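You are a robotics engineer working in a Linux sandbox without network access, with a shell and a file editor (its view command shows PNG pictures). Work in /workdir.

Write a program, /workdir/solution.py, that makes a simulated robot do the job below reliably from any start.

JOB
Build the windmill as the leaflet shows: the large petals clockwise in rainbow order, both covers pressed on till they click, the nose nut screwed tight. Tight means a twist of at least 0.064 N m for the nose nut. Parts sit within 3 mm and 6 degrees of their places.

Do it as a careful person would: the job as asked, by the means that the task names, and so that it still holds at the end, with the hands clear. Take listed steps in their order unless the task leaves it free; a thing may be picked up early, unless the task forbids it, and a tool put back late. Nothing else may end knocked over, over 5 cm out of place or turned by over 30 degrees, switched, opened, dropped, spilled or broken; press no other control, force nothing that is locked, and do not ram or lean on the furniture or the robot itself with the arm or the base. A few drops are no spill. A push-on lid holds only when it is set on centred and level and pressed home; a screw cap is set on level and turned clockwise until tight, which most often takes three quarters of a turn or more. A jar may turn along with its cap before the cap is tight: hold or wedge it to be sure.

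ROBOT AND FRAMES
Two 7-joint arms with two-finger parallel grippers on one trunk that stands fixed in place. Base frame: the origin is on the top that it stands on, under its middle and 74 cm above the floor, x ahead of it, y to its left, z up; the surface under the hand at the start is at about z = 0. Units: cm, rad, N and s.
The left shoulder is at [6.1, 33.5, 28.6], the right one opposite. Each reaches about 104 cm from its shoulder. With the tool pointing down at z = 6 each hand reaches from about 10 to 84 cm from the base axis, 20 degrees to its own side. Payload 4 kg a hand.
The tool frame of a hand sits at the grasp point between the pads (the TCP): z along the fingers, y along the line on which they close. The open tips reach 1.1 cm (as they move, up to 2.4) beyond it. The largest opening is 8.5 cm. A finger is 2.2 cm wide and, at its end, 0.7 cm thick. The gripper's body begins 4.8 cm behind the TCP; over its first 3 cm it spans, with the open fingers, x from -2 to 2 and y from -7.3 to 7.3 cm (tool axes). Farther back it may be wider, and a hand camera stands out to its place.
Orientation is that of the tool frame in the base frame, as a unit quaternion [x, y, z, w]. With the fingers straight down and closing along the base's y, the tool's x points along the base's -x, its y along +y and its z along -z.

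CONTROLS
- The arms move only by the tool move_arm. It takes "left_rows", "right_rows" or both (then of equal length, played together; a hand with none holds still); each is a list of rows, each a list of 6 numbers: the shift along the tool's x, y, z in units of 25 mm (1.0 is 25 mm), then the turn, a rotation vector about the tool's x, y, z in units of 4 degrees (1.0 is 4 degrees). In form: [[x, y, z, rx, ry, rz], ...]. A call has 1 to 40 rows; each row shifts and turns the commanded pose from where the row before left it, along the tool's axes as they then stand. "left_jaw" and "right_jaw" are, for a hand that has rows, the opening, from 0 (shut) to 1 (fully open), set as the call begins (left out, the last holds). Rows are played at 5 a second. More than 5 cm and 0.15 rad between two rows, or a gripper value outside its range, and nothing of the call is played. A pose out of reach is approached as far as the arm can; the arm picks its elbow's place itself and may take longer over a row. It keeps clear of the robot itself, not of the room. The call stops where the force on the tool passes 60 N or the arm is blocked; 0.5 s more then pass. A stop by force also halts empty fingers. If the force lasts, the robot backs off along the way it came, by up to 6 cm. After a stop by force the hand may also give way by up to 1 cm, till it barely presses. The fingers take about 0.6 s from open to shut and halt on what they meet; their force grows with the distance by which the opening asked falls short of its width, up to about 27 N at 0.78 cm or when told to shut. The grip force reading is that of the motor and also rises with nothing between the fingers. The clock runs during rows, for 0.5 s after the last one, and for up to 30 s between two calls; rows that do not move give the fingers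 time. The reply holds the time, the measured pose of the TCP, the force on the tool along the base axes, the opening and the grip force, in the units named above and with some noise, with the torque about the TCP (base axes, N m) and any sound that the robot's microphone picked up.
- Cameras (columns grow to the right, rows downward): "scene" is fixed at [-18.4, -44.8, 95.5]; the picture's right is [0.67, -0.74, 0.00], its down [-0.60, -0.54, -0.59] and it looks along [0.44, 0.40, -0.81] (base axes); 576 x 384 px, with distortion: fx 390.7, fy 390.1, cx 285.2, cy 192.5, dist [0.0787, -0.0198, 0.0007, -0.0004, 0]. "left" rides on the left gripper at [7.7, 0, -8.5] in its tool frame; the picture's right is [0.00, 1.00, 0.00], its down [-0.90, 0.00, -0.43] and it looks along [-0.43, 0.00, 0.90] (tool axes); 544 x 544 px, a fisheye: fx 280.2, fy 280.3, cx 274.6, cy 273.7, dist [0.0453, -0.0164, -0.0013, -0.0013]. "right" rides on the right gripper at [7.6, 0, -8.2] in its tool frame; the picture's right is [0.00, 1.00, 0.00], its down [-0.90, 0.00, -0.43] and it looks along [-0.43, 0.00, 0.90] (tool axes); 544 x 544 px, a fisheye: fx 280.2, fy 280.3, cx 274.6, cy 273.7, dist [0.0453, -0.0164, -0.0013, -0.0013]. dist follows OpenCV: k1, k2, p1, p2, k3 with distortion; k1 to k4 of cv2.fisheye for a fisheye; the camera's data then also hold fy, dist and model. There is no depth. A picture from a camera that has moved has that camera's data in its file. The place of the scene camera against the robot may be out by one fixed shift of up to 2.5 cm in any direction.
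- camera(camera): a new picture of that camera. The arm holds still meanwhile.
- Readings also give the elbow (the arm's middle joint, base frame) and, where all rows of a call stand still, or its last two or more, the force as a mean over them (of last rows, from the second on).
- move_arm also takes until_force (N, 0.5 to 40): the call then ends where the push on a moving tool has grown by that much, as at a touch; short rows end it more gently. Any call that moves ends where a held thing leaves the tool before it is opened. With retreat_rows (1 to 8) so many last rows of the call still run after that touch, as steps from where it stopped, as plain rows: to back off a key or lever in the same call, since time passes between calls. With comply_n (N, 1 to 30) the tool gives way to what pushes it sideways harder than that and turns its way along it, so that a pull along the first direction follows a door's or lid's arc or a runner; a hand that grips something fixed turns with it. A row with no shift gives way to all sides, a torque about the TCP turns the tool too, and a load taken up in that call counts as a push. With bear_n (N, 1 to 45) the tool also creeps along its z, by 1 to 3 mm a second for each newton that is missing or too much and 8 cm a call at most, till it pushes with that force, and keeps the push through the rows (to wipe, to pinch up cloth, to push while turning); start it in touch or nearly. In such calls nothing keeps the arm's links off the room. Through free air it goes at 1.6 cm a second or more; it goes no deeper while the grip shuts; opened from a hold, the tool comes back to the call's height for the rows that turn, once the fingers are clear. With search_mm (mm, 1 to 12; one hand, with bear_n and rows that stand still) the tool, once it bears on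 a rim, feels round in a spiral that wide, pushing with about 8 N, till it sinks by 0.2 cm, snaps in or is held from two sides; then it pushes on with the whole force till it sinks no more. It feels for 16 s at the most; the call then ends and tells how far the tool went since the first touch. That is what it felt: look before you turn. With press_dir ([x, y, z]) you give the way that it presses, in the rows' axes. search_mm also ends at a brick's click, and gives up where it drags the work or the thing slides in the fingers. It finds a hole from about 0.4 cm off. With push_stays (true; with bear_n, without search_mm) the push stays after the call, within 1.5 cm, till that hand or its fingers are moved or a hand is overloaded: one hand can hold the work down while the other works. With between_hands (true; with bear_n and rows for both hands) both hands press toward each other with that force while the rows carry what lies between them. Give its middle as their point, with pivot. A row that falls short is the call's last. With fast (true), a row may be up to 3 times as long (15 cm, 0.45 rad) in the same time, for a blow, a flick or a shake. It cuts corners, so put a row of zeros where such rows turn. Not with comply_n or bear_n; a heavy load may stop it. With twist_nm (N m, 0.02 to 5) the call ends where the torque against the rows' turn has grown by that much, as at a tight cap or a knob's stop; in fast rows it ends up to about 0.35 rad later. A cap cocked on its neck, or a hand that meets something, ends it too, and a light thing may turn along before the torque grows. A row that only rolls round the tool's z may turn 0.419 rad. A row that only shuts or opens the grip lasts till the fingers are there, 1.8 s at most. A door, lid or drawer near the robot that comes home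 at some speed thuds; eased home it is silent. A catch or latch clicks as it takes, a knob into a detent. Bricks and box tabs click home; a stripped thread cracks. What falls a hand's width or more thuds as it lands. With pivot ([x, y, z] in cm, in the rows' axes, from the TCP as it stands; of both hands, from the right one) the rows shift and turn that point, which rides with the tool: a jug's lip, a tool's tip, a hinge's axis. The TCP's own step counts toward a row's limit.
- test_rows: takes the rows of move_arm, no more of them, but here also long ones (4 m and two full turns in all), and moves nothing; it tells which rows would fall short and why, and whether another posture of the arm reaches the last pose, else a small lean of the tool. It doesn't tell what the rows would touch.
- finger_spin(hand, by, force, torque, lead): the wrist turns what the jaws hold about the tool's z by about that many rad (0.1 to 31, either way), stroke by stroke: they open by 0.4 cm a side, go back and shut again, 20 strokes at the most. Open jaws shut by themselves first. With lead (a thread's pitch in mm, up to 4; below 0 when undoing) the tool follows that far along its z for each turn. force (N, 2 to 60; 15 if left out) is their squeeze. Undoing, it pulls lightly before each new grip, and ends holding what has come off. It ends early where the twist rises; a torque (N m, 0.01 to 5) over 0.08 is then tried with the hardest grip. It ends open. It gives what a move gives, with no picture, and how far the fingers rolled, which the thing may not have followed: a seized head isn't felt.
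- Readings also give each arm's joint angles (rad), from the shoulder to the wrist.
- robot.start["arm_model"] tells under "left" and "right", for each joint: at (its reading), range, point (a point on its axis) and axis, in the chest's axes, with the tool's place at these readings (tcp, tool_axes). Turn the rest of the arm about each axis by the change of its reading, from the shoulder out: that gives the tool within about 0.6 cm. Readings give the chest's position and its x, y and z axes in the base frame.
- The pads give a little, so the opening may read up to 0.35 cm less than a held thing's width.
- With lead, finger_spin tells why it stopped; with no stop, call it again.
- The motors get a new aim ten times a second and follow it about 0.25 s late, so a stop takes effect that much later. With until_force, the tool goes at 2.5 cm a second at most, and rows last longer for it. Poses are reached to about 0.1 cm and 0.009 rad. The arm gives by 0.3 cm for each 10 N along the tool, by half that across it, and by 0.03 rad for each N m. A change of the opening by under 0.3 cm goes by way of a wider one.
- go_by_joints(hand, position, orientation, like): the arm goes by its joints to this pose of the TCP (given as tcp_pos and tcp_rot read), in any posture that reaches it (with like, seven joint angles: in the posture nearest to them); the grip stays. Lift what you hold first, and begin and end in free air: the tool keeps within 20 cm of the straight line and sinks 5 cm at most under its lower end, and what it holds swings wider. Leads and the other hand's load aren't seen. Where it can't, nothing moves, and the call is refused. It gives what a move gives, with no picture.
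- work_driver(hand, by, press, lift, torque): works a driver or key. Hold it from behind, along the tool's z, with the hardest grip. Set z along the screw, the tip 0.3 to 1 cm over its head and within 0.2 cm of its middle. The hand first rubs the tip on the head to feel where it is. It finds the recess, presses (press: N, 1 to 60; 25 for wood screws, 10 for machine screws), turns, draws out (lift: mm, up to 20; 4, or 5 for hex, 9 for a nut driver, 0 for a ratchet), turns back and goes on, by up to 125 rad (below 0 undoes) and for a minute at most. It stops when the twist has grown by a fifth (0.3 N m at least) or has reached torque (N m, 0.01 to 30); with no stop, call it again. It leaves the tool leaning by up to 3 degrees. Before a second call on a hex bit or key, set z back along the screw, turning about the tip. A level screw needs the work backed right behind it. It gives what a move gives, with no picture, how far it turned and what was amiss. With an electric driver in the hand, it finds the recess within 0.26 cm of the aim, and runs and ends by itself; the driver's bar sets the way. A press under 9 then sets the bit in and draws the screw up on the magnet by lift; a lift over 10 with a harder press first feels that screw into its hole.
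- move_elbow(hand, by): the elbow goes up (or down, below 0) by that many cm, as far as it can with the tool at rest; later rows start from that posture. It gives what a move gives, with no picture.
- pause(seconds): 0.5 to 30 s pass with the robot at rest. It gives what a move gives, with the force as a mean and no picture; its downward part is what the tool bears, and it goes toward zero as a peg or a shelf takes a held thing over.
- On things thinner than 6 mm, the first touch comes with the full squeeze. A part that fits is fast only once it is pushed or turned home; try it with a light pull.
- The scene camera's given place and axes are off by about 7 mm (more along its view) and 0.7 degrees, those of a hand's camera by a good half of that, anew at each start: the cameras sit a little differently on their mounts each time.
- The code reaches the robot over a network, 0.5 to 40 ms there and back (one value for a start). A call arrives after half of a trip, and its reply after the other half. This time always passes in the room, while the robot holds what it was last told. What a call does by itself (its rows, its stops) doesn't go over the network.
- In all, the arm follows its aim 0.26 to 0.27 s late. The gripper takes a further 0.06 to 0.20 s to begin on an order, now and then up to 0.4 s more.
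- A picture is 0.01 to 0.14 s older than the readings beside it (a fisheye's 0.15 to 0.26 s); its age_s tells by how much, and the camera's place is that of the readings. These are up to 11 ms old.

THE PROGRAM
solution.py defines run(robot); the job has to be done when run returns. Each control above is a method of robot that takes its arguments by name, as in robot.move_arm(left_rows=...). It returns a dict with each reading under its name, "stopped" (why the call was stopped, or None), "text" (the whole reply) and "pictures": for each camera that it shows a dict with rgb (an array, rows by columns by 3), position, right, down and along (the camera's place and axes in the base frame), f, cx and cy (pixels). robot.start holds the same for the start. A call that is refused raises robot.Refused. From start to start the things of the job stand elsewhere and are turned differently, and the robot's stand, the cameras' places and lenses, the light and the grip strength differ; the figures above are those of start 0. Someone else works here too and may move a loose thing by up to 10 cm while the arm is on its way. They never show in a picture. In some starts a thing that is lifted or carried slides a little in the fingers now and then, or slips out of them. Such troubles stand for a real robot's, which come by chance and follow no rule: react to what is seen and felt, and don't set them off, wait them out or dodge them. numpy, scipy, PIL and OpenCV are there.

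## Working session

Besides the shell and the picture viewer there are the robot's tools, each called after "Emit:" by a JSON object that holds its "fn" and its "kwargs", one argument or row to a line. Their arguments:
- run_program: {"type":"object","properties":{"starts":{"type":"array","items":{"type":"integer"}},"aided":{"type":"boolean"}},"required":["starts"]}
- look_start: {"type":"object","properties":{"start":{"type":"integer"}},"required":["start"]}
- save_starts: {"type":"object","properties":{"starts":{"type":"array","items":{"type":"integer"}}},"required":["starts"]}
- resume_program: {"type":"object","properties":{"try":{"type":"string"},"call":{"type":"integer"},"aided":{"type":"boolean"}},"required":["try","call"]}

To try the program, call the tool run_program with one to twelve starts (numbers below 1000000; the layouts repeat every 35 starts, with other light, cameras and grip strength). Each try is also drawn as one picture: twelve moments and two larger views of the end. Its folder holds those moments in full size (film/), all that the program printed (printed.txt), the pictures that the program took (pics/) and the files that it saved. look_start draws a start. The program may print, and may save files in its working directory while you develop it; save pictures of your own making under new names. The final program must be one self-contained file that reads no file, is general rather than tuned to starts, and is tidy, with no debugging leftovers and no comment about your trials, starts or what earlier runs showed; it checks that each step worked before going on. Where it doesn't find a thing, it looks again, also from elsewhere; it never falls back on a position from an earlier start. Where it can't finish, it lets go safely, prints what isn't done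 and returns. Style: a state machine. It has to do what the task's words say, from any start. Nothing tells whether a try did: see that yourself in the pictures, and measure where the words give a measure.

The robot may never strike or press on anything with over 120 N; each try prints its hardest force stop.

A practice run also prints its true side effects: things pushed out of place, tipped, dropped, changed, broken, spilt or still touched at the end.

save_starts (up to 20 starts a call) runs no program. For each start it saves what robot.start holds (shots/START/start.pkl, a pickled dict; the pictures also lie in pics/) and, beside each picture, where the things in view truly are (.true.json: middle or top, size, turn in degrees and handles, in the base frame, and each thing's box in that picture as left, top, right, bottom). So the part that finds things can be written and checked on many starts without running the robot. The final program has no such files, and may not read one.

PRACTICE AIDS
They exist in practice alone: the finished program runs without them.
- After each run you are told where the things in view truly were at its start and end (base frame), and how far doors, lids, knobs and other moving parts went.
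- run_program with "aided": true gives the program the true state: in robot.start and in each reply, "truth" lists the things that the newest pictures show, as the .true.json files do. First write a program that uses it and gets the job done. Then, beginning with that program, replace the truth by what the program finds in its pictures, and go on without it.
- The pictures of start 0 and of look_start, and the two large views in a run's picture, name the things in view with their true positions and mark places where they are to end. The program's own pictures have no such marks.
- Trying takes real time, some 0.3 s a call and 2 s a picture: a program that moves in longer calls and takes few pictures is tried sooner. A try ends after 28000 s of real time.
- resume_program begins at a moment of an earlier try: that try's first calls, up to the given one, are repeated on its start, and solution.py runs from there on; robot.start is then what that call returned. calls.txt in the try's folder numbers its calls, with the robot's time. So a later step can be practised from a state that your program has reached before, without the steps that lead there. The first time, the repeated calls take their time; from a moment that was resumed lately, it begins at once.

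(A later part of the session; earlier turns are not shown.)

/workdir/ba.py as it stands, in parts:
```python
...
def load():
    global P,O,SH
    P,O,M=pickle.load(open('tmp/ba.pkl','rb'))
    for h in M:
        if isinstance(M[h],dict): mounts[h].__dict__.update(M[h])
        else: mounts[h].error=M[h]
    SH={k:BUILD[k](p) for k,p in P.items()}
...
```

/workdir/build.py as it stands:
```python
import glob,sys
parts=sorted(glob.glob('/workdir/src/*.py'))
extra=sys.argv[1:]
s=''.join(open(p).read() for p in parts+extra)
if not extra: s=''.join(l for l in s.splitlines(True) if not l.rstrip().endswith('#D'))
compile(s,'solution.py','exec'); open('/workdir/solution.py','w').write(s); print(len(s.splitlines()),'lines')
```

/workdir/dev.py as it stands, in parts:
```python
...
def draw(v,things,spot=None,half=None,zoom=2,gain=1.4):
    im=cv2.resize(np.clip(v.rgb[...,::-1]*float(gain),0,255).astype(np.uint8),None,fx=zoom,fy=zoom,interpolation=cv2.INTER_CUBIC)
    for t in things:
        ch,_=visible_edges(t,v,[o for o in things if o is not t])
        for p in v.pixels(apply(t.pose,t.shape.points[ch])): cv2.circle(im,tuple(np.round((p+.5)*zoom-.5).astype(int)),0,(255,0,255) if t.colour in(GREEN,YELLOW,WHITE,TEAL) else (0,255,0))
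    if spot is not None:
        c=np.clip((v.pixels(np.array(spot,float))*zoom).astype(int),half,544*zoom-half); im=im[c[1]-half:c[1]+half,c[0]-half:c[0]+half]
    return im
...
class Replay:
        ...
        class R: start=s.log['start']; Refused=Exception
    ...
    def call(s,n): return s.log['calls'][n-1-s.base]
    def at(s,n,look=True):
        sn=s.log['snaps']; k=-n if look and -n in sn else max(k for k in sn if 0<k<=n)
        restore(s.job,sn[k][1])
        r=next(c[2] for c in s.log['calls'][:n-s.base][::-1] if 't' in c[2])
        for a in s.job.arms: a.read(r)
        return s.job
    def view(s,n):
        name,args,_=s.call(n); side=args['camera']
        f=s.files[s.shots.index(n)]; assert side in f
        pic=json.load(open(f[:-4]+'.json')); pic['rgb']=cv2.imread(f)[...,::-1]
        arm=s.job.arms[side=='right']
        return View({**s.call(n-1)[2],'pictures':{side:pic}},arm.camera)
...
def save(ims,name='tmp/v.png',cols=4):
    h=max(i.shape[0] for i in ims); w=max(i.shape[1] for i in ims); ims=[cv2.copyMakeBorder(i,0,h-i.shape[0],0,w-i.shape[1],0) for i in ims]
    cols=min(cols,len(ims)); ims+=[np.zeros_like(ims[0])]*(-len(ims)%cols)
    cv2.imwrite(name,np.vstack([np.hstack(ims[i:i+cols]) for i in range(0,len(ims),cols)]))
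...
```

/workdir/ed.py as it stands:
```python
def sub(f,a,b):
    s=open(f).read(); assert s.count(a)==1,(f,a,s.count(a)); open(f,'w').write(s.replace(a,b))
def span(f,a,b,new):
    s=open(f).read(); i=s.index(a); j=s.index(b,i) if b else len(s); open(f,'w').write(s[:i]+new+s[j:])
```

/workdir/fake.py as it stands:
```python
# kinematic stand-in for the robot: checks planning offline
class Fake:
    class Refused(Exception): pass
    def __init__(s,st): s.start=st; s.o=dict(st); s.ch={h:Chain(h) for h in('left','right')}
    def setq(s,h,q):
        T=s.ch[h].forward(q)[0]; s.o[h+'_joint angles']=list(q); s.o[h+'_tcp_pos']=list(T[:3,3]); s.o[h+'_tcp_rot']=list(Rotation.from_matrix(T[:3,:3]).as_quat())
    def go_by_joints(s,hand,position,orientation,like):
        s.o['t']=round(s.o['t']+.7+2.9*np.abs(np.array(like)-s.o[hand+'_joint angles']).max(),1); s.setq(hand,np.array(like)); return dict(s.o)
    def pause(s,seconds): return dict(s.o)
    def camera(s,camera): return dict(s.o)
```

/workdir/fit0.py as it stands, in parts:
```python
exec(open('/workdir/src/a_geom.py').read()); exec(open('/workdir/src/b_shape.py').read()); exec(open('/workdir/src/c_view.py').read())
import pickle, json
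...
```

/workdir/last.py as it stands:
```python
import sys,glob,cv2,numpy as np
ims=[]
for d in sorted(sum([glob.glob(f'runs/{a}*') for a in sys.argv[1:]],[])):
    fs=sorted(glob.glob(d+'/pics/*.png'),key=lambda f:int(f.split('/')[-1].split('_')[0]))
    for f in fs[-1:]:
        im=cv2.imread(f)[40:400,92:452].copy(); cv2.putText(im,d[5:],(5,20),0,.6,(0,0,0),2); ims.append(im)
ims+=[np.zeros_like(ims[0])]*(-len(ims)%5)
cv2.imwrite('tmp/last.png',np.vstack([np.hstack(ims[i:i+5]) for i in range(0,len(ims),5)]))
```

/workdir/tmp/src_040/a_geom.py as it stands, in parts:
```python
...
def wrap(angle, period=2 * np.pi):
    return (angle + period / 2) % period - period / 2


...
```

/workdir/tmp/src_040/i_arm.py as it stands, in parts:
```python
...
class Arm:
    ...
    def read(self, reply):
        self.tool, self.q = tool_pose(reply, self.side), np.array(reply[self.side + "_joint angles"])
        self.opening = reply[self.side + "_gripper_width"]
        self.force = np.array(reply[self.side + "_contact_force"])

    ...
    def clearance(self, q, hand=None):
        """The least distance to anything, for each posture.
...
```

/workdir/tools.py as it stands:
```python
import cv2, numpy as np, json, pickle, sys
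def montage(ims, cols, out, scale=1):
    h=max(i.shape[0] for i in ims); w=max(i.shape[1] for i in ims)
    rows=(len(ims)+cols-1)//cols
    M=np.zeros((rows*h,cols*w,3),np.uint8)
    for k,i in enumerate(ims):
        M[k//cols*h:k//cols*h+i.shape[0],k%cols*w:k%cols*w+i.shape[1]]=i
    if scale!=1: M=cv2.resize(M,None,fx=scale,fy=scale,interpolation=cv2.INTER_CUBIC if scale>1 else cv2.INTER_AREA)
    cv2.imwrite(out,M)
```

```bash
cd /workdir && cp tmp/harness_base.py harness.py; echo "RESUMES=[('042_start58',957)]" >> harness.py; python3 build.py harness.py; awk -F'[][ ]' '$2>=490 && $2<=585' runs/042_start56/notes.txt | grep -v refused | cut -c1-200; python3 - <<'E'
import pickle
l=pickle.load(open('runs/042_start56/log.pkl','rb'))
for k,c in enumerate(l['calls']):
    r=c[2]
    if 't' in r and (526<k<533 or 552<k<560): print(k+1+l['base'],c[0],[k for k in c[1]][:2],r['left_gripper_width'],r['right_gripper_width'],r['left_contact_force'],r['right_contact_force'],r['left_tcp_pos'],(r['stopped'] or '')[:30])
E
```

```text
2810 lines
[496 821] confirm 0.76 278 0.77 [ 0.01 -0.11 0.01 0. -0. -0. ]
[500 826] shut 0.0 of 0.2
[501 827] TROUBLE the fingers did not close on it as they should
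[501 827] RECOVER
[503 830] CHECK_FINGERS
[513 852] find_hold 2 0.33 [ 0.3 1.03 0.1 -0.11 0.35 0.09]
[513 852] find_hold 2 0.16 [-0.66 0.92 -0.03 -0.06 0.36 0.22]
[513 852] find_hold 2 0.63 [ 0.62 -0.13 -0.31 -0.03 0.24 0.01]
[513 852] HAND_OVER
[525 878] find_hold 2 0.60 [ 0.18 0.06 -0.06 0.03 0. 0.01]
[529 884] shut 1.24 of 1.17
[530 886] ! move_arm ['stopped in row 12 (right hand): the held thing left the tool; the commanded pose is now the measured one']
[530 886] TROUBLE it has slipped out of the fingers
[530 886] RECOVER
[530 886] CHECK_FINGERS
[538 897] find_hold 2 0.33 [ 0.08 0.71 0.28 -0.15 -0.37 0.2 ]
[538 897] find_hold 2 0.16 [ 0.4 -0.15 -0.28 0.2 0.16 0.02]
[538 897] find_hold 2 0.58 [ 0.58 -0.01 0.3 -0.01 -0.44 0.06]
[538 897] HAND_OVER
[550 932] find_hold 2 0.66 [ 0.12 0.03 0.47 -0.22 -0.01 -0. ]
[554 938] shut 1.31 of 1.17
[561 956] hold [0.68 0.1 0.14] False 0.68 1.23
[567 970] find_hold 2 0.55 [ 0.06 -0. 0.05 0.02 -0.11 -0.01]
[567 970] LAY_DOWN
[567 970] rest? [ 36. -38.] 120 16.5 19.0
[571 980] rest False [-0.04 0.07 -0.04 -0. 0. -0. ]
[575 984] SEARCH
[584 1007] hub 0.0 0.0 0.55 0.55
[584 1007] in seat? [0. 0. 0.]
[584 1007] found small petal 1 [ 37.055 -34.395 1.369] 1.41
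[584 1007] PLAN small petal 1  left cost 13.6 w 0.2 dir [ 0.76 0.57 -0.31] [ 37. -34. 1.]
528 move_arm ['right_rows', 'until_force'] 1.99 2.1 [-0.4, -1.0, 0.3] [0.2, 0.7, -0.2] [24.57, -21.43, 16.95] 
529 move_arm ['right_rows', 'right_jaw'] 2.05 1.24 [-0.3, 2.4, 1.3] [-0.3, -1.8, 0.2] [24.55, -21.42, 16.93] 
530 move_arm ['left_rows'] 2.01 0.01 [-0.3, 0.0, 0.8] [-1.4, 0.9, 0.1] [23.83, -17.94, 19.83] stopped in row 12 (right hand)
531 pause ['seconds'] 2.01 0.01 [0.5, 0.4, 0.3] [-0.8, 0.1, -0.1] [23.82, -17.93, 19.82] 
533 go_by_joints ['hand', 'position'] 2.01 0.01 [-0.3, 0.9, 0.3] [0.3, 0.6, -0.9] [23.83, -17.92, 19.81] 
554 move_arm ['right_rows', 'right_jaw'] 2.05 1.31 [-0.1, 3.0, -1.1] [1.1, -3.0, 1.4] [27.46, -29.14, 17.73] 
555 move_arm ['left_rows'] 2.04 1.23 [-0.6, 0.1, -0.3] [0.5, 0.9, 0.4] [23.76, -20.36, 23.14] 
556 move_arm ['left_rows', 'left_jaw'] 0.8 1.23 [0.8, 0.5, 0.4] [-0.6, 0.2, -0.1] [23.75, -20.36, 23.14] 
557 move_arm ['left_rows'] 0.8 1.23 [0.1, 0.4, 0.7] [-0.1, 0.2, 0.9] [22.39, -10.85, 28.75] 
558 go_by_joints ['hand', 'position'] 0.8 1.23 [-0.9, -0.4, -0.2] [-0.1, 0.1, 0.0] [37.2, -7.63, 57.95] 
559 go_by_joints ['hand', 'position'] 0.8 1.23 [0.1, -0.2, 0.7] [-0.1, 0.2, 0.2] [43.14, 32.83, 82.82] 
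560 pause ['seconds'] 0.8 1.23 [-0.5, -0.2, -0.2] [0.8, 0.5, -0.3] [43.11, 32.87, 82.84] 
```

Emit:
{"fn": "resume_program", "kwargs": {
  "try": "042_start58",
  "call": 957
}}

```text
start 58: the program ran to its end; ended at 2024 s after 133 calls; force stops 0; side effects: none; picture: runs/043_start58/film.png
truly, at the start (base frame, cm): axle collar middle [43.6, 48.4, 0.7], turned 52.0 degrees; large hub middle [16.6, 58.8, 2.0], turned 165.0 degrees; large petal middle [34.1, 45.7, 1.2], turned 75.0 degrees; large petal middle [47.7, -20.5, 1.2], turned -99.0 degrees; large petal middle [21.1, -11.0, 1.2], turned 129.0 degrees; large petal middle [32.2, 27.4, 1.2], turned 13.0 degrees; large petal middle [59.2, -8.8, 1.2], turned 73.0 degrees; large petal middle [19.0, 43.0, 1.2], turned -153.0 degrees; small hub middle [28.4, 7.9, 2.0], turned 2.0 degrees; small petal middle [63.2, 7.4, 1.4], turned 26.0 degrees; small petal middle [15.8, 16.2, 1.4], turned -157.0 degrees; small petal middle [33.5, -16.6, 1.4], turned -85.0 degrees; large hub cover middle [42.1, 59.9, 0.8], turned -134.0 degrees; small hub cover middle [16.8, -22.4, 0.8], turned 178.0 degrees; nose nut middle [7.3, 11.0, 0.9], turned 101.0 degrees; leaflet middle [61.6, 48.3, 13.3], turned -97.0 degrees
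truly, at the end (base frame, cm): large hub middle [34.1, 17.0, 6.0], turned 107.0 degrees; large petal middle [41.6, 15.1, 6.4], turned -13.0 degrees; large petal middle [36.2, 9.5, 6.4], turned -73.0 degrees; large petal middle [28.7, 11.3, 6.4], turned -133.0 degrees; large petal middle [26.5, 18.8, 6.4], turned 167.0 degrees; large petal middle [31.8, 24.5, 6.4], turned 107.0 degrees; large petal middle [39.4, 22.6, 6.4], turned 47.0 degrees; small hub middle [34.0, 17.0, 11.1], turned 50.0 degrees; small petal middle [35.7, 12.5, 11.1], turned -70.0 degrees; small petal middle [29.3, 17.7, 11.1], turned 170.0 degrees; small petal middle [37.1, 20.7, 11.1], turned 50.0 degrees; large hub cover middle [34.1, 17.0, 8.3], turned 170.0 degrees; small hub cover middle [34.0, 17.0, 13.5], turned 39.0 degrees; nose nut middle [34.0, 17.0, 15.2], turned 27.0 degrees
The windmill is built.
```

```bash
cd /workdir; grep -v refused runs/043_start58/notes.txt | cut -c1-200; awk -F'[][ ]' '$2>=700 && $2<=763' runs/042_start58/notes.txt | grep -v refused | cut -c1-200; python3 last.py 042 043
```

```text
[957 0] SEARCH
[969 1641] hub 0.47 0.0 1.22 1.39
[969 1641] in seat? [0. 0. 0. 0. 0. 0. 0. 0.]
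[969 1641] found nose nut [16.953 -0.867 0.9 ] 3.14
[969 1641] PLAN nose nut  left cost 15.2 w 2.6 dir [-0. -0. -1.] [17. -1. 1.]
[976 1657] confirm 0.65 236 0.65 [ 0.01 0.01 -0. 0. 0. 0.05]
[982 1664] shut 2.61 of 2.6
[986 1667] hold [0.55 0.03 0. ] False 0.63 2.61
[986 1667] HAND_OVER
[999 1694] find_hold 2 0.56 [-0.07 0.04 0.05 -0.01 0.1 -0.01]
[1003 1704] shut 2.7 of 2.6
[1009 1716] hold [0.71 0.03 0. ] True 0.91 2.56
[1015 1734] find_hold 2 0.75 [-0.03 0.02 0.06 0.03 -0.07 0.01]
[1015 1734] INSERT
[1020 1743] hold [0.62 0.01 0. ] False 0.72 2.56
[1023 1747] hold [0.62 0.01 0. ] True 0.75 2.56
[1029 1760] find_hold 2 0.70 [-0.02 -0. -0. 0. 0.04 -0. ]
[1031 1762] thread [0.17 0.68] STOP3 [ 0.1 -0.09 2.02 -0. 0.02 0.01]
[1034 1766] thread [0. 0.] STOP3 [-0.01 -0.05 2.23 -0.01 0. -0. ]
[1037 1769] thread [0. 0.] STOP3 [ 0.01 -0. 2.25 -0. 0. -0. ]
[1040 1772] thread [0.14 0. ] STOP4 [ 0.07 0.06 2.24 -0. 0. -0. ]
[1043 1776] thread [-0.07 0.12] STOP4 [-0. 0.02 2.23 0. 0. 0. ]
[1046 1779] thread [-0.07 -0.12] STOP3 [-0.05 0.03 2.21 0.01 0. -0. ]
[1049 1782] thread [ 0.07 -0.12] STOP3 [ 0.02 0.01 2.24 -0. -0.01 -0. ]
[1052 1788] thread [0.07 0.12] STOP15 [-0.04 0.11 0.45 -0. -0. 0.01]
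[1052 1788] TIGHTEN
[1053 1824] spin 9.006 None [ 0.032 -0.061 17.34 ] 
[1055 1871] spin 9.006 None [ 0.022 -0.051 17.27 ] 
[1057 1907] spin 9.006 None [ 0.092 -0.031 17.15 ] 
[1061 1954] spin 9.006 None [-0.078 -0.081 17.15 ] 
[1066 1982] spin 1.641 the twist at the wrist rose to the torque asked for [ 0.002 -0.021 17.13 ] 
[1071 1996] spin 0.035 the twist at the wrist rose to the torque asked for [ 0.062 -0.041 17.18 ] 
[1075 2000] seated? nose nut 0.63 146 [ 0. -0.02 0.01] [ 0.02 -0.02 -0. ]
[1075 2000] INSPECT
[1085 2020] seated? nose nut 0.60 441 [ 0.04 -0.03 0.02] [-0.03 -0.02 -0.02]
[1085 2020] FINISH
[1085 2020] RECOVER
[1087 2024] real 803 cpu 15 MB 259
[705 1155] find_hold 2 0.61 [ 0. -0.04 0.02 -0.04 -0.02 -0. ]
[705 1155] INSERT
[706 1160] ! go_by_joints ['heard: thud', 'stopped (left hand): the held thing left the tool; the commanded pose is now the measured one']
[706 1160] TROUBLE it has slipped out of the fingers
[706 1160] RECOVER
[706 1160] SEARCH
[715 1178] hub 0.25 0.0 1.15 1.15
[715 1178] in seat? [0. 0. 0. 0. 0. 0. 0. 0.]
[715 1178] found small cover [ 26.588 -14.327 0.75 ] 0.0
[715 1178] INSPECT
[725 1200] hub 0.5 -0.004 1.45 1.65
[725 1200] seated? small petal 1 0.81 434 [-0.02 0.08 0.1 ] [ 0.03 0.05 -0. ]
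[725 1200] seated? small petal 2 0.84 417 [-0.06 0.02 0.09] [ 0.02 0.04 -0. ]
[725 1200] seated? small petal 3 0.84 451 [ 0.04 -0.01 0.06] [0.03 0.04 0.02]
[725 1200] PLAN small cover  right cost 2.1 w 2.36 dir [ 0.21 -0. 0.98] [ 27. -14. 1.]
[734 1229] confirm 0.81 469 0.83 [ 0.03 -0.03 -0. 0. 0. 0.04]
[740 1236] shut 2.32 of 2.36
[744 1240] hold [0.7 0.01 0.05] False 0.76 2.32
[744 1240] INSERT
[748 1248] hold [0.71 0.01 0.01] False 0.80 2.32
[751 1252] hold [0.72 0.01 0.02] False 0.80 2.32
[756 1257] gate 2.68 [0. 0.] None [ 0.03 -0.04 2.26 0. 0. -0. ]
[758 1259] gate 1.64 [0. 0.] None [-0.05 0.05 1.13 -0. -0. 0. ]
[758 1259] LOWER
[759 1262] ! move_arm ['heard: snap', "STOP12"]
[759 1262] down [ 0.02 0.04 -0.02 0. 0. 0. ] [0. 0.8 0.5] snap
[759 1262] PRESS
[763 1266] PLAN nose nut  right cost 15.3 w 2.6 dir [-0. -0. -1.] [ 7. 11. 1.]
```

View /workdir/tmp/last.png

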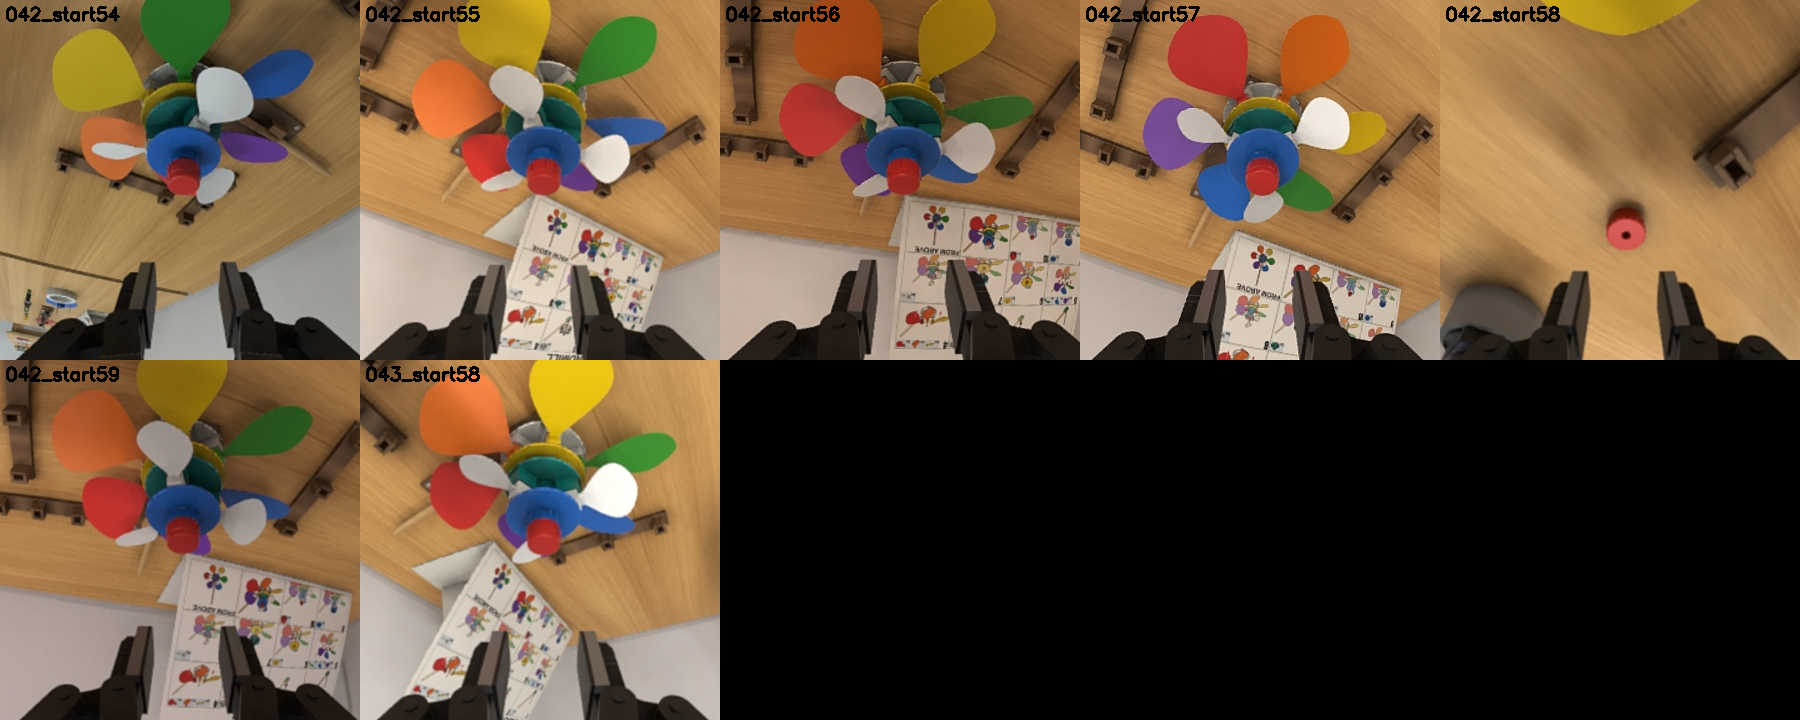

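```bash
cd /workdir && cat > tmp/t55.py <<'E'
exec(open('dev.py').read())
rp=Replay('043_start58')
for n in range(1019,1054):
    c=rp.call(n); r=c[2]
    if 't' in r: print(n,c[0],r['right_tcp_pos'],r['right_contact_force'],r['right_torque'],r['right_gripper_width'],r['left_tcp_pos'],r['left_contact_force'],(r['stopped'] or '')[:17])
print(r['right_joint angles'],r['right_elbow'],r['left_elbow'],r['left_joint angles'])
print(rp.call(1030)[2]['stopped'])
job=rp.at(1023); R=job.arms[1]; 
for a in job.arms: a.read(rp.call(1034)[2])
print(R.clearance(R.q),R.load.pose)
ims=[]
for n in (1009,1013,1020,1023,1027):
    if n not in rp.shots: continue
    job=rp.at(n); v=rp.view(n); th=[a.carried for a in job.arms if a.load]
    ims.append(draw(v,th+[job.bench.axle],th[0].middle,200,3,1.3))
save(ims,cols=5); print(rp.shots)
E
python3 tmp/t55.py
```

```text
1019 pause [34.09, 16.94, 23.21] [-1.1, 0.1, -0.4] [0.01, 0.0, 0.01] 2.56 [43.08, 32.87, 82.84] [0.4, 0.0, 1.2] 
1021 move_arm [34.15, 17.0, 19.16] [-0.8, 0.1, 3.0] [-0.02, -0.02, -0.01] 2.56 [43.08, 32.87, 82.84] [-0.3, -0.4, -0.2] 
1022 pause [34.11, 17.01, 19.15] [0.9, 0.4, 3.1] [-0.02, 0.0, 0.02] 2.56 [43.08, 32.87, 82.84] [0.3, 0.5, -0.2] 
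1024 go_by_joints [34.1, 17.01, 19.15] [0.4, 0.7, 3.7] [0.0, -0.02, 0.01] 2.56 [52.85, 28.54, 47.85] [-0.4, 0.0, -0.1] 
1025 go_by_joints [34.07, 17.02, 19.18] [0.2, 0.0, 3.7] [0.02, -0.01, 0.06] 2.56 [41.86, 26.94, 31.13] [0.1, 0.5, 0.9] 
1026 pause [34.07, 17.02, 19.18] [0.3, 0.1, 3.1] [0.02, -0.04, -0.01] 2.56 [41.87, 26.94, 31.13] [0.1, 0.5, -0.2] 
1028 go_by_joints [34.07, 17.03, 19.18] [-0.8, 0.6, 2.9] [0.02, 0.0, 0.0] 2.56 [52.75, 28.9, 48.11] [0.0, 0.3, -0.6] 
1029 go_by_joints [34.07, 17.03, 19.18] [0.8, -0.1, 3.4] [0.01, -0.02, 0.01] 2.56 [43.07, 32.91, 82.88] [0.4, 0.4, 0.7] 
1030 move_arm [34.08, 17.0, 19.16] [0.7, 1.1, 2.1] [0.06, 0.0, 0.0] 2.56 [43.11, 32.89, 82.85] [0.8, 0.3, 0.8] stopped in row 2 
1031 move_arm [34.1, 16.81, 18.96] [1.0, -0.1, 1.4] [0.03, -0.03, -0.02] 2.56 [43.11, 32.89, 82.85] [-0.8, -0.2, 1.0] stopped in row 3 
1032 move_arm [34.0, 16.89, 19.52] [0.6, -0.8, 0.1] [-0.01, 0.0, -0.02] 2.56 [43.11, 32.89, 82.85] [-0.6, -0.1, 0.0] 
1033 move_arm [33.97, 16.86, 19.17] [-0.3, 0.5, 0.3] [0.0, 0.0, -0.01] 2.56 [43.11, 32.89, 82.85] [0.3, -0.1, 0.2] stopped in row 4 
1034 move_arm [33.95, 16.9, 19.17] [0.4, 0.0, 0.8] [0.05, -0.02, -0.04] 2.56 [43.11, 32.89, 82.85] [-0.5, -0.3, -0.3] stopped in row 3 
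1035 move_arm [34.01, 16.81, 19.69] [0.8, -0.6, 0.2] [0.0, -0.03, -0.02] 2.56 [43.11, 32.89, 82.85] [-0.4, -0.1, -1.2] 
1036 move_arm [33.95, 16.99, 19.18] [0.1, -0.4, 0.1] [-0.02, -0.01, 0.03] 2.56 [43.11, 32.88, 82.85] [-0.1, -0.3, 0.7] stopped in row 4 
1037 move_arm [33.98, 16.93, 19.19] [0.9, -0.1, 1.2] [-0.02, -0.02, 0.01] 2.56 [43.11, 32.88, 82.85] [-0.3, 0.2, -0.2] stopped in row 3 
1038 move_arm [33.95, 16.89, 19.56] [-0.8, -0.5, -0.1] [-0.02, -0.02, 0.02] 2.56 [43.11, 32.89, 82.85] [0.2, 0.6, -0.2] 
1039 move_arm [34.05, 16.93, 19.18] [0.2, -0.1, 1.3] [0.02, 0.02, -0.01] 2.56 [43.11, 32.89, 82.85] [-0.2, -0.5, 0.4] stopped in row 4 
1040 move_arm [34.05, 16.98, 19.18] [-0.6, -0.2, 1.0] [0.0, 0.01, 0.02] 2.56 [43.11, 32.89, 82.85] [0.1, 0.3, 0.6] stopped in row 4 
1041 move_arm [34.04, 16.98, 19.71] [-0.3, -0.3, -0.3] [0.02, -0.03, -0.01] 2.56 [43.11, 32.89, 82.85] [0.3, -0.1, 0.6] 
1042 move_arm [33.96, 16.9, 19.17] [-0.3, -0.5, 0.8] [0.01, 0.02, 0.02] 2.56 [43.11, 32.89, 82.85] [0.4, 0.4, 0.5] stopped in row 4 
1043 move_arm [33.97, 16.95, 19.17] [-0.5, -0.1, 2.2] [-0.03, 0.05, 0.01] 2.56 [43.11, 32.89, 82.85] [0.5, -0.2, -0.2] stopped in row 4 
1044 move_arm [34.12, 16.93, 19.67] [-0.8, 0.3, -0.1] [-0.02, 0.03, 0.0] 2.56 [43.11, 32.89, 82.85] [-0.1, 0.0, 1.0] 
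1045 move_arm [33.89, 17.06, 19.17] [-0.4, 0.0, 1.1] [-0.05, 0.0, -0.02] 2.56 [43.11, 32.88, 82.85] [-0.2, 0.1, -0.7] stopped in row 4 
1046 move_arm [33.92, 16.96, 19.15] [-1.1, -0.2, 0.8] [0.01, 0.02, -0.01] 2.56 [43.11, 32.88, 82.85] [0.0, -0.5, 0.3] stopped in row 3 
1047 move_arm [33.93, 16.89, 19.69] [-0.5, 0.0, 0.9] [0.0, -0.03, -0.01] 2.56 [43.11, 32.89, 82.85] [-0.1, 0.7, 0.1] 
1048 move_arm [33.96, 16.93, 19.17] [0.1, -0.3, 1.1] [0.03, 0.0, -0.02] 2.56 [43.11, 32.89, 82.85] [0.6, -0.1, -0.6] stopped in row 4 
1049 move_arm [33.97, 16.94, 19.18] [-0.9, -0.8, 0.7] [0.0, 0.02, -0.01] 2.56 [43.11, 32.88, 82.85] [0.3, -0.1, 1.0] stopped in row 3 
1050 move_arm [33.96, 16.89, 19.71] [0.0, -0.1, -0.2] [-0.02, -0.01, 0.0] 2.56 [43.11, 32.89, 82.85] [-0.2, -0.5, -0.5] 
1051 move_arm [34.01, 17.04, 19.17] [-0.9, 0.6, 0.1] [-0.02, 0.02, -0.03] 2.56 [43.11, 32.89, 82.85] [0.3, -0.1, -0.3] stopped in row 4 
1052 move_arm [33.95, 17.06, 17.39] [0.5, -0.3, 0.7] [-0.01, 0.02, 0.0] 2.56 [43.11, 32.88, 82.85] [-1.0, 0.3, -0.5] stopped in row 15
1053 finger_spin [34.01, 16.94, 17.34] [-0.2, 0.4, 1.0] [0.02, 0.03, 0.01] 3.85 [43.11, 32.88, 82.85] [-0.1, 0.3, 0.3] 
[1.152, 0.716, 0.208, 1.258, -0.182, 1.164, -0.773] [17.75, -7.86, 60.18] [-6.37, 33.13, 68.91] [-0.016, -0.298, -0.003, 0.997, -0.012, 1.203, -0.915]
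stopped in row 2 (right hand): the force on the tool changed by as much as was asked; the commanded pose now lies on the row's line, as far along as the tool got
13.042405002927048 [[-0.998 -0.007  0.068 -0.084]
 [-0.005  1.     0.03  -0.011]
 [-0.068  0.03  -0.997  2.639]
 [ 0.     0.     0.     1.   ]]
[963, 966, 969, 973, 976, 986, 997, 999, 1009, 1013, 1020, 1023, 1027, 1075, 1078, 1082, 1085]
```

View /workdir/tmp/v.png

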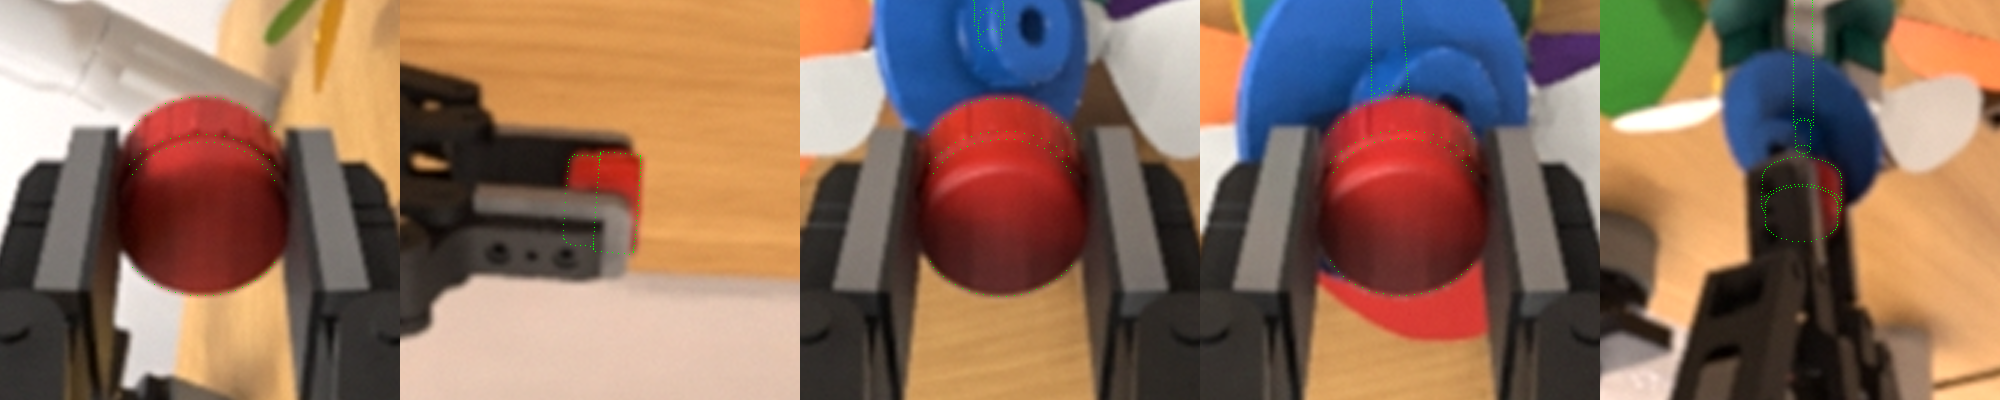

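```bash
cd /workdir && cp tmp/harness_base.py harness.py; python3 build.py; awk 'length>120{print FILENAME": "FNR": "length}' solution.py; grep -n "note(\|#D\|open(\|pickle\|truth" solution.py; python3 -m pyflakes solution.py 2>&1 | head; grep -n "^ *#\|  # " solution.py | grep -v -- "-----"; sed -n 1,45p solution.py; python3 - <<'E'
import ast,re,collections
s=open('/workdir/solution.py').read(); t=ast.parse(s)
w=collections.Counter(re.findall(r'[A-Za-z_]\w*',s))
names=[n.name for n in ast.walk(t) if isinstance(n,(ast.FunctionDef,ast.ClassDef))]+[n.id for n in ast.walk(t) if isinstance(n,ast.Name) and isinstance(n.ctx,ast.Store)]+[a.asname or a.name for n in ast.walk(t) if isinstance(n,(ast.Import,ast.ImportFrom)) for a in n.names]
print('once:',sorted({n for n in names if w[n]==1}))
for f in ast.walk(t):
    if isinstance(f,ast.FunctionDef):
        st={n.id for n in ast.walk(f) if isinstance(n,ast.Name) and isinstance(n.ctx,ast.Store)}|{a.arg for a in f.args.args}; ld={n.id for n in ast.walk(f) if isinstance(n,ast.Name) and isinstance(n.ctx,ast.Load)}
        if st-ld-{'_','self'}: print(f.name,st-ld-{'_','self'})
E
```

```text
2712 lines
python3.13: No module named pyflakes
18:# Geometry. Lengths are in cm, angles in rad; a pose is a 4 x 4 matrix.
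101:# Shapes: unions of convex solids, with the edges that a camera can see on them
234:# The kit, the things around it and the gripper
359:# Pictures
365:# Each colour as a line in the plane of log(red / green) and log(blue / green), both taken against the wood.
517:# Fitting shapes to pictures
542:# How far a fit may stray from its first guess: three shifts and three turns.
737:# Finding the things on the table
1009:# What is known of the work: which parts lie where, which are built in, and where the rest belong
1217:# The arms: kinematics, room to move, paths
1446:    # Room to move
1527:    # Moves
1682:# Grips and plans
2062:# The job, as a state machine
2067:# Where the left hand looks, the right one opposite: a spot from the axle's foot, a distance, a side and a lean.
2070:# The offsets at which a part is tried, one after the other, where it catches.
2099:            except Exception as trouble:  # whatever goes wrong, the hands must let go and get clear
2115:    # Looking
2247:    # Planning
2309:    # Handling
2491:    # Building
2652:    # When things go wrong, and the end
import collections
import contextlib
import copy
import enum
import itertools
import math
from dataclasses import dataclass
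from functools import cached_property, lru_cache

import cv2
import numpy as np
from scipy.interpolate import CubicSpline
from scipy.spatial import ConvexHull, cKDTree
from scipy.spatial.distance import cdist
from scipy.spatial.transform import Rotation

# ----------------------------------------------------------------------------------------------
# Geometry. Lengths are in cm, angles in rad; a pose is a 4 x 4 matrix.
# ----------------------------------------------------------------------------------------------

rad = math.radians
X, Y, Z = np.eye(3)


def unit(v):
    return v / (np.linalg.norm(v, axis=-1, keepdims=True) + 1e-12)


def length(v):
    return np.linalg.norm(v, axis=-1)


def wrap(angle, period=2 * np.pi):
    return (angle + period / 2) % period - period / 2


def pose(position=(0, 0, 0), rotation=None):
    t = np.eye(4)
    t[:3, 3] = position
    if rotation is not None:
        t[:3, :3] = rotation
    return t


def shift(x=0.0, y=0.0, z=0.0):
once: ['check_fingers', 'choose', 'decide', 'finish', 'hand_over', 'insert', 'inspect', 'let_go', 'press', 'shove', 'tighten', 'wrap']
```

```bash
cd /workdir && cat > tmp/e1.py <<'E'
from ed import *
a='src/a_geom.py'
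sub(a,'''def wrap(angle, period=2 * np.pi):
    return (angle + period / 2) % period - period / 2


''','')
s=open(a).read()
open(a,'w').write('''"""Builds the toy windmill with two arms.

The hand cameras find the parts by fitting their shapes to the pictures. A state machine (Job, at the end) then takes
the parts in the leaflet's order: it picks one up, checks the hold, feels it into its seat and looks at the result.
A part that has been moved or has slipped out is looked for again.
"""

'''+s)
E
PYTHONPATH=. python3 tmp/e1.py; python3 build.py; awk 'length>120' solution.py; python3 -c "import solution"; rm -rf runs/041*/pics runs/043*/pics; rm -rf tmp/src_044; cp -r src tmp/src_044
```

```text
2715 lines
```

Emit:
{"fn": "run_program", "kwargs": {
  "starts": [25,26,27,28,29]
}}

```text
start 25: the program ran to its end; ended at 1561 s after 848 calls; force stops 0; side effects: none; picture: runs/044_start25/film.png
truly, at the start (base frame, cm): axle collar middle [19.4, 23.9, 0.7], turned -137.0 degrees; large hub middle [13.8, 48.3, 2.0], turned 75.0 degrees; large petal middle [23.6, 14.5, 1.2], turned -178.0 degrees; large petal middle [30.5, -20.4, 1.2], turned 167.0 degrees; large petal middle [17.1, 1.9, 1.2], turned -94.0 degrees; large petal middle [44.6, 28.4, 1.5], turned -83.0 degrees; large petal middle [28.7, -3.2, 1.2], turned 179.0 degrees; large petal middle [26.8, 44.1, 1.2], turned -111.0 degrees; small hub middle [19.7, -31.3, 2.0], turned 148.0 degrees; small petal middle [56.1, -10.3, 1.4], turned -114.0 degrees; small petal middle [36.4, 16.5, 1.4], turned 123.0 degrees; small petal middle [48.0, -22.0, 1.4], turned 22.0 degrees; large hub cover middle [44.8, 48.1, 0.8], turned -3.0 degrees; small hub cover middle [41.5, -28.8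, 0.8], turned 4.0 degrees; nose nut middle [46.9, 17.0, 0.9], turned -57.0 degrees; leaflet middle [61.3, 39.7, 13.3], turned -87.0 degrees
truly, at the end (base frame, cm): large hub middle [34.0, 6.9, 6.0], turned 93.0 degrees; large petal middle [27.3, 2.8, 6.4], turned -147.0 degrees; large petal middle [27.1, 10.6, 6.4], turned 153.0 degrees; large petal middle [33.7, 14.7, 6.4], turned 93.0 degrees; large petal middle [40.6, 11.1, 6.4], turned 33.0 degrees; large petal middle [40.9, 3.3, 6.4], turned -27.0 degrees; large petal middle [34.2, -0.9, 6.4], turned -87.0 degrees; small hub middle [34.0, 6.9, 11.1], turned 164.0 degrees; small petal middle [35.2, 2.3, 11.1], turned -76.0 degrees; small petal middle [29.4, 8.2, 11.1], turned 164.0 degrees; small petal middle [37.4, 10.3, 11.1], turned 44.0 degrees; large hub cover middle [34.0, 6.9, 8.3], turned -51.0 degrees; small hub cover middle [34.0, 6.9, 13.4], turned 109.0 degrees; nose nut middle [34.0, 7.0, 15.2], turned -84.0 degrees
small hub: it has slipped out of the fingers
small petal 3: it has slipped out of the fingers
The windmill is built.

start 26: the program ran to its end; ended at 1570 s after 868 calls; force stops 0; side effects: none; picture: runs/044_start26/film.png
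truly, at the start (base frame, cm): axle collar middle [38.0, -3.5, 0.7], turned -24.0 degrees; large hub middle [19.5, 27.1, 2.0], turned 155.0 degrees; large petal middle [12.1, 12.1, 1.2], turned 79.0 degrees; large petal middle [4.3, -11.5, 1.2], turned 162.0 degrees; large petal middle [21.9, -37.7, 2.1], turned 15.0 degrees; large petal middle [42.4, 6.3, 1.2], turned -89.0 degrees; large petal middle [50.5, -49.1, 1.2], turned 10.0 degrees; large petal middle [30.6, -7.0, 1.2], turned 97.0 degrees; small hub middle [29.7, -48.8, 2.0], turned 155.0 degrees; small petal middle [34.1, -62.3, 1.4], turned 21.0 degrees; small petal middle [38.6, -25.8, 1.4], turned 6.0 degrees; small petal middle [23.1, -24.1, 1.4], turned 106.0 degrees; large hub cover middle [41.1, 19.6, 0.8], turned -131.0 degrees; small hub cover middle [50.0, -32.8, 0.8], turned 5.0 degrees; nose nut middle [22.6, -17.1, 0.9], turned 83.0 degrees; leaflet middle [60.0, 9.6, 13.3], turned -89.0 degrees
truly, at the end (base frame, cm): large hub middle [29.1, -18.0, 6.0], turned -164.0 degrees; large petal middle [36.6, -16.0, 6.4], turned 16.0 degrees; large petal middle [34.6, -23.5, 6.4], turned -44.0 degrees; large petal middle [27.1, -25.6, 6.4], turned -104.0 degrees; large petal middle [21.5, -20.1, 6.4], turned -164.0 degrees; large petal middle [23.5, -12.5, 6.4], turned 136.0 degrees; large petal middle [31.0, -10.5, 6.4], turned 76.0 degrees; small hub middle [29.0, -18.0, 11.1], turned -167.0 degrees; small petal middle [32.3, -21.5, 11.1], turned -47.0 degrees; small petal middle [30.4, -13.5, 11.1], turned 73.0 degrees; small petal middle [24.4, -19.2, 11.1], turned -167.0 degrees; large hub cover middle [29.1, -18.0, 8.3], turned -55.0 degrees; small hub cover middle [29.0, -18.0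, 13.4], turned 36.0 degrees; nose nut middle [29.0, -18.0, 15.2], turned 150.0 degrees
red petal: the right arm has no free way
The windmill is built.

start 27: the program ran to its end; ended at 1642 s after 898 calls; force stops 0; side effects: none; picture: runs/044_start27/film.png
truly, at the start (base frame, cm): axle collar middle [48.2, 36.9, 0.7], turned -110.0 degrees; large hub middle [27.5, 47.6, 2.0], turned -8.0 degrees; large petal middle [33.6, 30.6, 2.9], turned 90.0 degrees; large petal middle [9.1, -15.7, 1.2], turned -82.0 degrees; large petal middle [19.8, 14.6, 1.2], turned 164.0 degrees; large petal middle [45.6, 22.8, 1.2], turned 44.0 degrees; large petal middle [42.4, -6.2, 1.6], turned -34.0 degrees; large petal middle [19.7, 35.2, 1.2], turned -176.0 degrees; small hub middle [30.9, -35.3, 2.0], turned -128.0 degrees; small petal middle [67.4, -7.8, 1.4], turned 62.0 degrees; small petal middle [63.1, 0.4, 1.4], turned -171.0 degrees; small petal middle [30.9, 18.2, 1.4], turned -121.0 degrees; large hub cover middle [38.6, 48.3, 0.8], turned 175.0 degrees; small hub cover middle [44.4, -24.8, 0.8], turned -95.0 degrees; nose nut middle [25.2, -2.6, 0.9], turned 106.0 degrees; leaflet middle [63.4, 37.1, 13.3], turned -87.0 degrees
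truly, at the end (base frame, cm): large hub middle [34.0, 7.0, 6.0], turned -86.0 degrees; large petal middle [33.6, 14.8, 6.4], turned 94.0 degrees; large petal middle [40.6, 11.3, 6.4], turned 34.0 degrees; large petal middle [41.0, 3.5, 6.4], turned -26.0 degrees; large petal middle [34.5, -0.8, 6.4], turned -86.0 degrees; large petal middle [27.5, 2.7, 6.4], turned -146.0 degrees; large petal middle [27.0, 10.5, 6.4], turned 154.0 degrees; small hub middle [34.0, 7.0, 11.1], turned -152.0 degrees; small petal middle [38.1, 4.5, 11.1], turned -32.0 degrees; small petal middle [29.8, 4.7, 11.1], turned -152.0 degrees; small petal middle [34.1, 11.8, 11.1], turned 88.0 degrees; large hub cover middle [34.0, 7.0, 8.3], turned 149.0 degrees; small hub cover middle [34.0, 7.0, 13.4], turned -53.0 degrees; nose nut middle [34.0, 7.0, 15.2], turned 129.0 degrees
small petal 2: the fingers did not close on it as they should
small petal 2: it has slipped out of the fingers
small petal 2: it has slipped out of the fingers
The windmill is built.

start 28: the program ran to its end; ended at 1566 s after 860 calls; force stops 0; side effects: none; picture: runs/044_start28/film.png
truly, at the start (base frame, cm): axle collar middle [17.4, 40.4, 0.7], turned -94.0 degrees; large hub middle [33.0, 46.4, 2.0], turned 106.0 degrees; large petal middle [31.3, 28.7, 1.2], turned 93.0 degrees; large petal middle [21.2, -11.1, 1.2], turned -55.0 degrees; large petal middle [41.9, -6.6, 2.9], turned -90.0 degrees; large petal middle [43.5, 7.4, 1.2], turned -120.0 degrees; large petal middle [16.0, 6.7, 1.2], turned 128.0 degrees; large petal middle [14.5, 49.1, 1.2], turned 96.0 degrees; small hub middle [28.6, -24.9, 2.0], turned -163.0 degrees; small petal middle [58.1, -7.8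, 1.4], turned 37.0 degrees; small petal middle [34.7, 7.8, 1.4], turned 99.0 degrees; small petal middle [46.7, 29.4, 1.4], turned 58.0 degrees; large hub cover middle [39.8, 63.7, 0.8], turned -152.0 degrees; small hub cover middle [40.8, -24.8, 0.8], turned 126.0 degrees; nose nut middle [23.0, 19.5, 0.9], turned 73.0 degrees; windmill stick middle [47.1, 17.0, 8.0], turned -90.0 degrees
truly, at the end (base frame, cm): large hub middle [34.0, 17.0, 6.0], turned 47.0 degrees; large petal middle [39.4, 22.7, 6.4], turned 47.0 degrees; large petal middle [41.6, 15.2, 6.4], turned -13.0 degrees; large petal middle [36.2, 9.5, 6.4], turned -73.0 degrees; large petal middle [28.6, 11.3, 6.4], turned -133.0 degrees; large petal middle [26.4, 18.8, 6.4], turned 167.0 degrees; large petal middle [31.8, 24.5, 6.4], turned 107.0 degrees; small hub middle [34.0, 17.0, 11.1], turned -120.0 degrees; small petal middle [31.5, 21.1, 11.1], turned 120.0 degrees; small petal middle [31.7, 12.8, 11.1], turned -120.0 degrees; small petal middle [38.8, 17.1, 11.1], turned 0.0 degrees; large hub cover middle [34.0, 17.0, 8.3], turned 163.0 degrees; small hub cover middle [34.0, 17.0, 13.4], turned 172.0 degrees; nose nut middle [34.0, 17.0, 15.2], turned 110.0 degrees
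small cover: something is no longer where it was
The windmill is built.

start 29: the program ran to its end; ended at 1678 s after 888 calls; force stops 0; side effects: none; picture: runs/044_start29/film.png
truly, at the start (base frame, cm): axle collar middle [23.5, 7.9, 0.7], turned -149.0 degrees; large hub middle [17.1, 37.1, 2.0], turned 179.0 degrees; large petal middle [26.5, 21.0, 1.2], turned 171.0 degrees; large petal middle [12.6, 3.0, 1.2], turned 85.0 degrees; large petal middle [32.2, -15.1, 1.2], turned 179.0 degrees; large petal middle [43.0, 23.7, 1.2], turned -65.0 degrees; large petal middle [24.2, -41.0, 1.2], turned 86.0 degrees; large petal middle [24.6, -3.4, 1.2], turned -132.0 degrees; small hub middle [60.0, -36.7, 2.0], turned 6.0 degrees; small petal middle [26.7, -52.5, 1.4], turned 177.0 degrees; small petal middle [58.8, -9.4, 1.4], turned 55.0 degrees; small petal middle [43.3, -35.2, 1.4], turned -106.0 degrees; large hub cover middle [39.1, 43.5, 0.8], turned -39.0 degrees; small hub cover middle [38.2, -45.8, 0.8], turned -15.0 degrees; nose nut middle [30.9, 7.7, 0.9], turned 71.0 degrees; windmill stick middle [47.1, -3.0, 8.0], turned -90.0 degrees
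truly, at the end (base frame, cm): large hub middle [34.0, -3.1, 6.0], turned -164.0 degrees; large petal middle [39.5, -8.5, 6.4], turned -44.0 degrees; large petal middle [32.0, -10.6, 6.4], turned -104.0 degrees; large petal middle [26.4, -5.1, 6.4], turned -164.0 degrees; large petal middle [28.4, 2.4, 6.4], turned 136.0 degrees; large petal middle [35.9, 4.5, 6.4], turned 76.0 degrees; large petal middle [41.5, -0.9, 6.4], turned 16.0 degrees; small hub middle [34.0, -3.1, 11.1], turned 45.0 degrees; small petal middle [29.3, -1.9, 11.1], turned 165.0 degrees; small petal middle [35.3, -7.7, 11.1], turned -75.0 degrees; small petal middle [37.3, 0.4, 11.1], turned 45.0 degrees; large hub cover middle [34.0, -3.1, 8.3], turned -114.0 degrees; small hub cover middle [34.0, -3.1, 13.4], turned 12.0 degrees; nose nut middle [34.0, -3.0, 15.2], turned 95.0 degrees
purple petal: it has met something above the table
nose nut: something is no longer where it was
yellow petal: it has slipped out of the fingers
small hub: it has slipped out of the fingers
The windmill is built.
```

```bash
cd /workdir && ls && md5sum solution.py && cat last.py && ls tries 2>/dev/null | tail -20
```

```text
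ba.py
build.py
dev.py
ed.py
ex1.py
ex2.py
ex3.py
ex4.py
ex_common.py
fake.py
fit0.py
harness.py
kin0.py
kin1.py
last.py
lib0.py
ortho.py
pics
planeview.py
runs
shots
solution.py
src
start0
summ.py
tmp
tools.py
e42661bb2586b2cecbd87dffbda481af  solution.py
import sys,glob,cv2,numpy as np
ims=[]
for d in sorted(sum([glob.glob(f'runs/{a}*') for a in sys.argv[1:]],[])):
    fs=sorted(glob.glob(d+'/pics/*.png'),key=lambda f:int(f.split('/')[-1].split('_')[0]))
    for f in fs[-1:]:
        im=cv2.imread(f)[40:400,92:452].copy(); cv2.putText(im,d[5:],(5,20),0,.6,(0,0,0),2); ims.append(im)
ims+=[np.zeros_like(ims[0])]*(-len(ims)%5)
cv2.imwrite('tmp/last.png',np.vstack([np.hstack(ims[i:i+5]) for i in range(0,len(ims),5)]))
```

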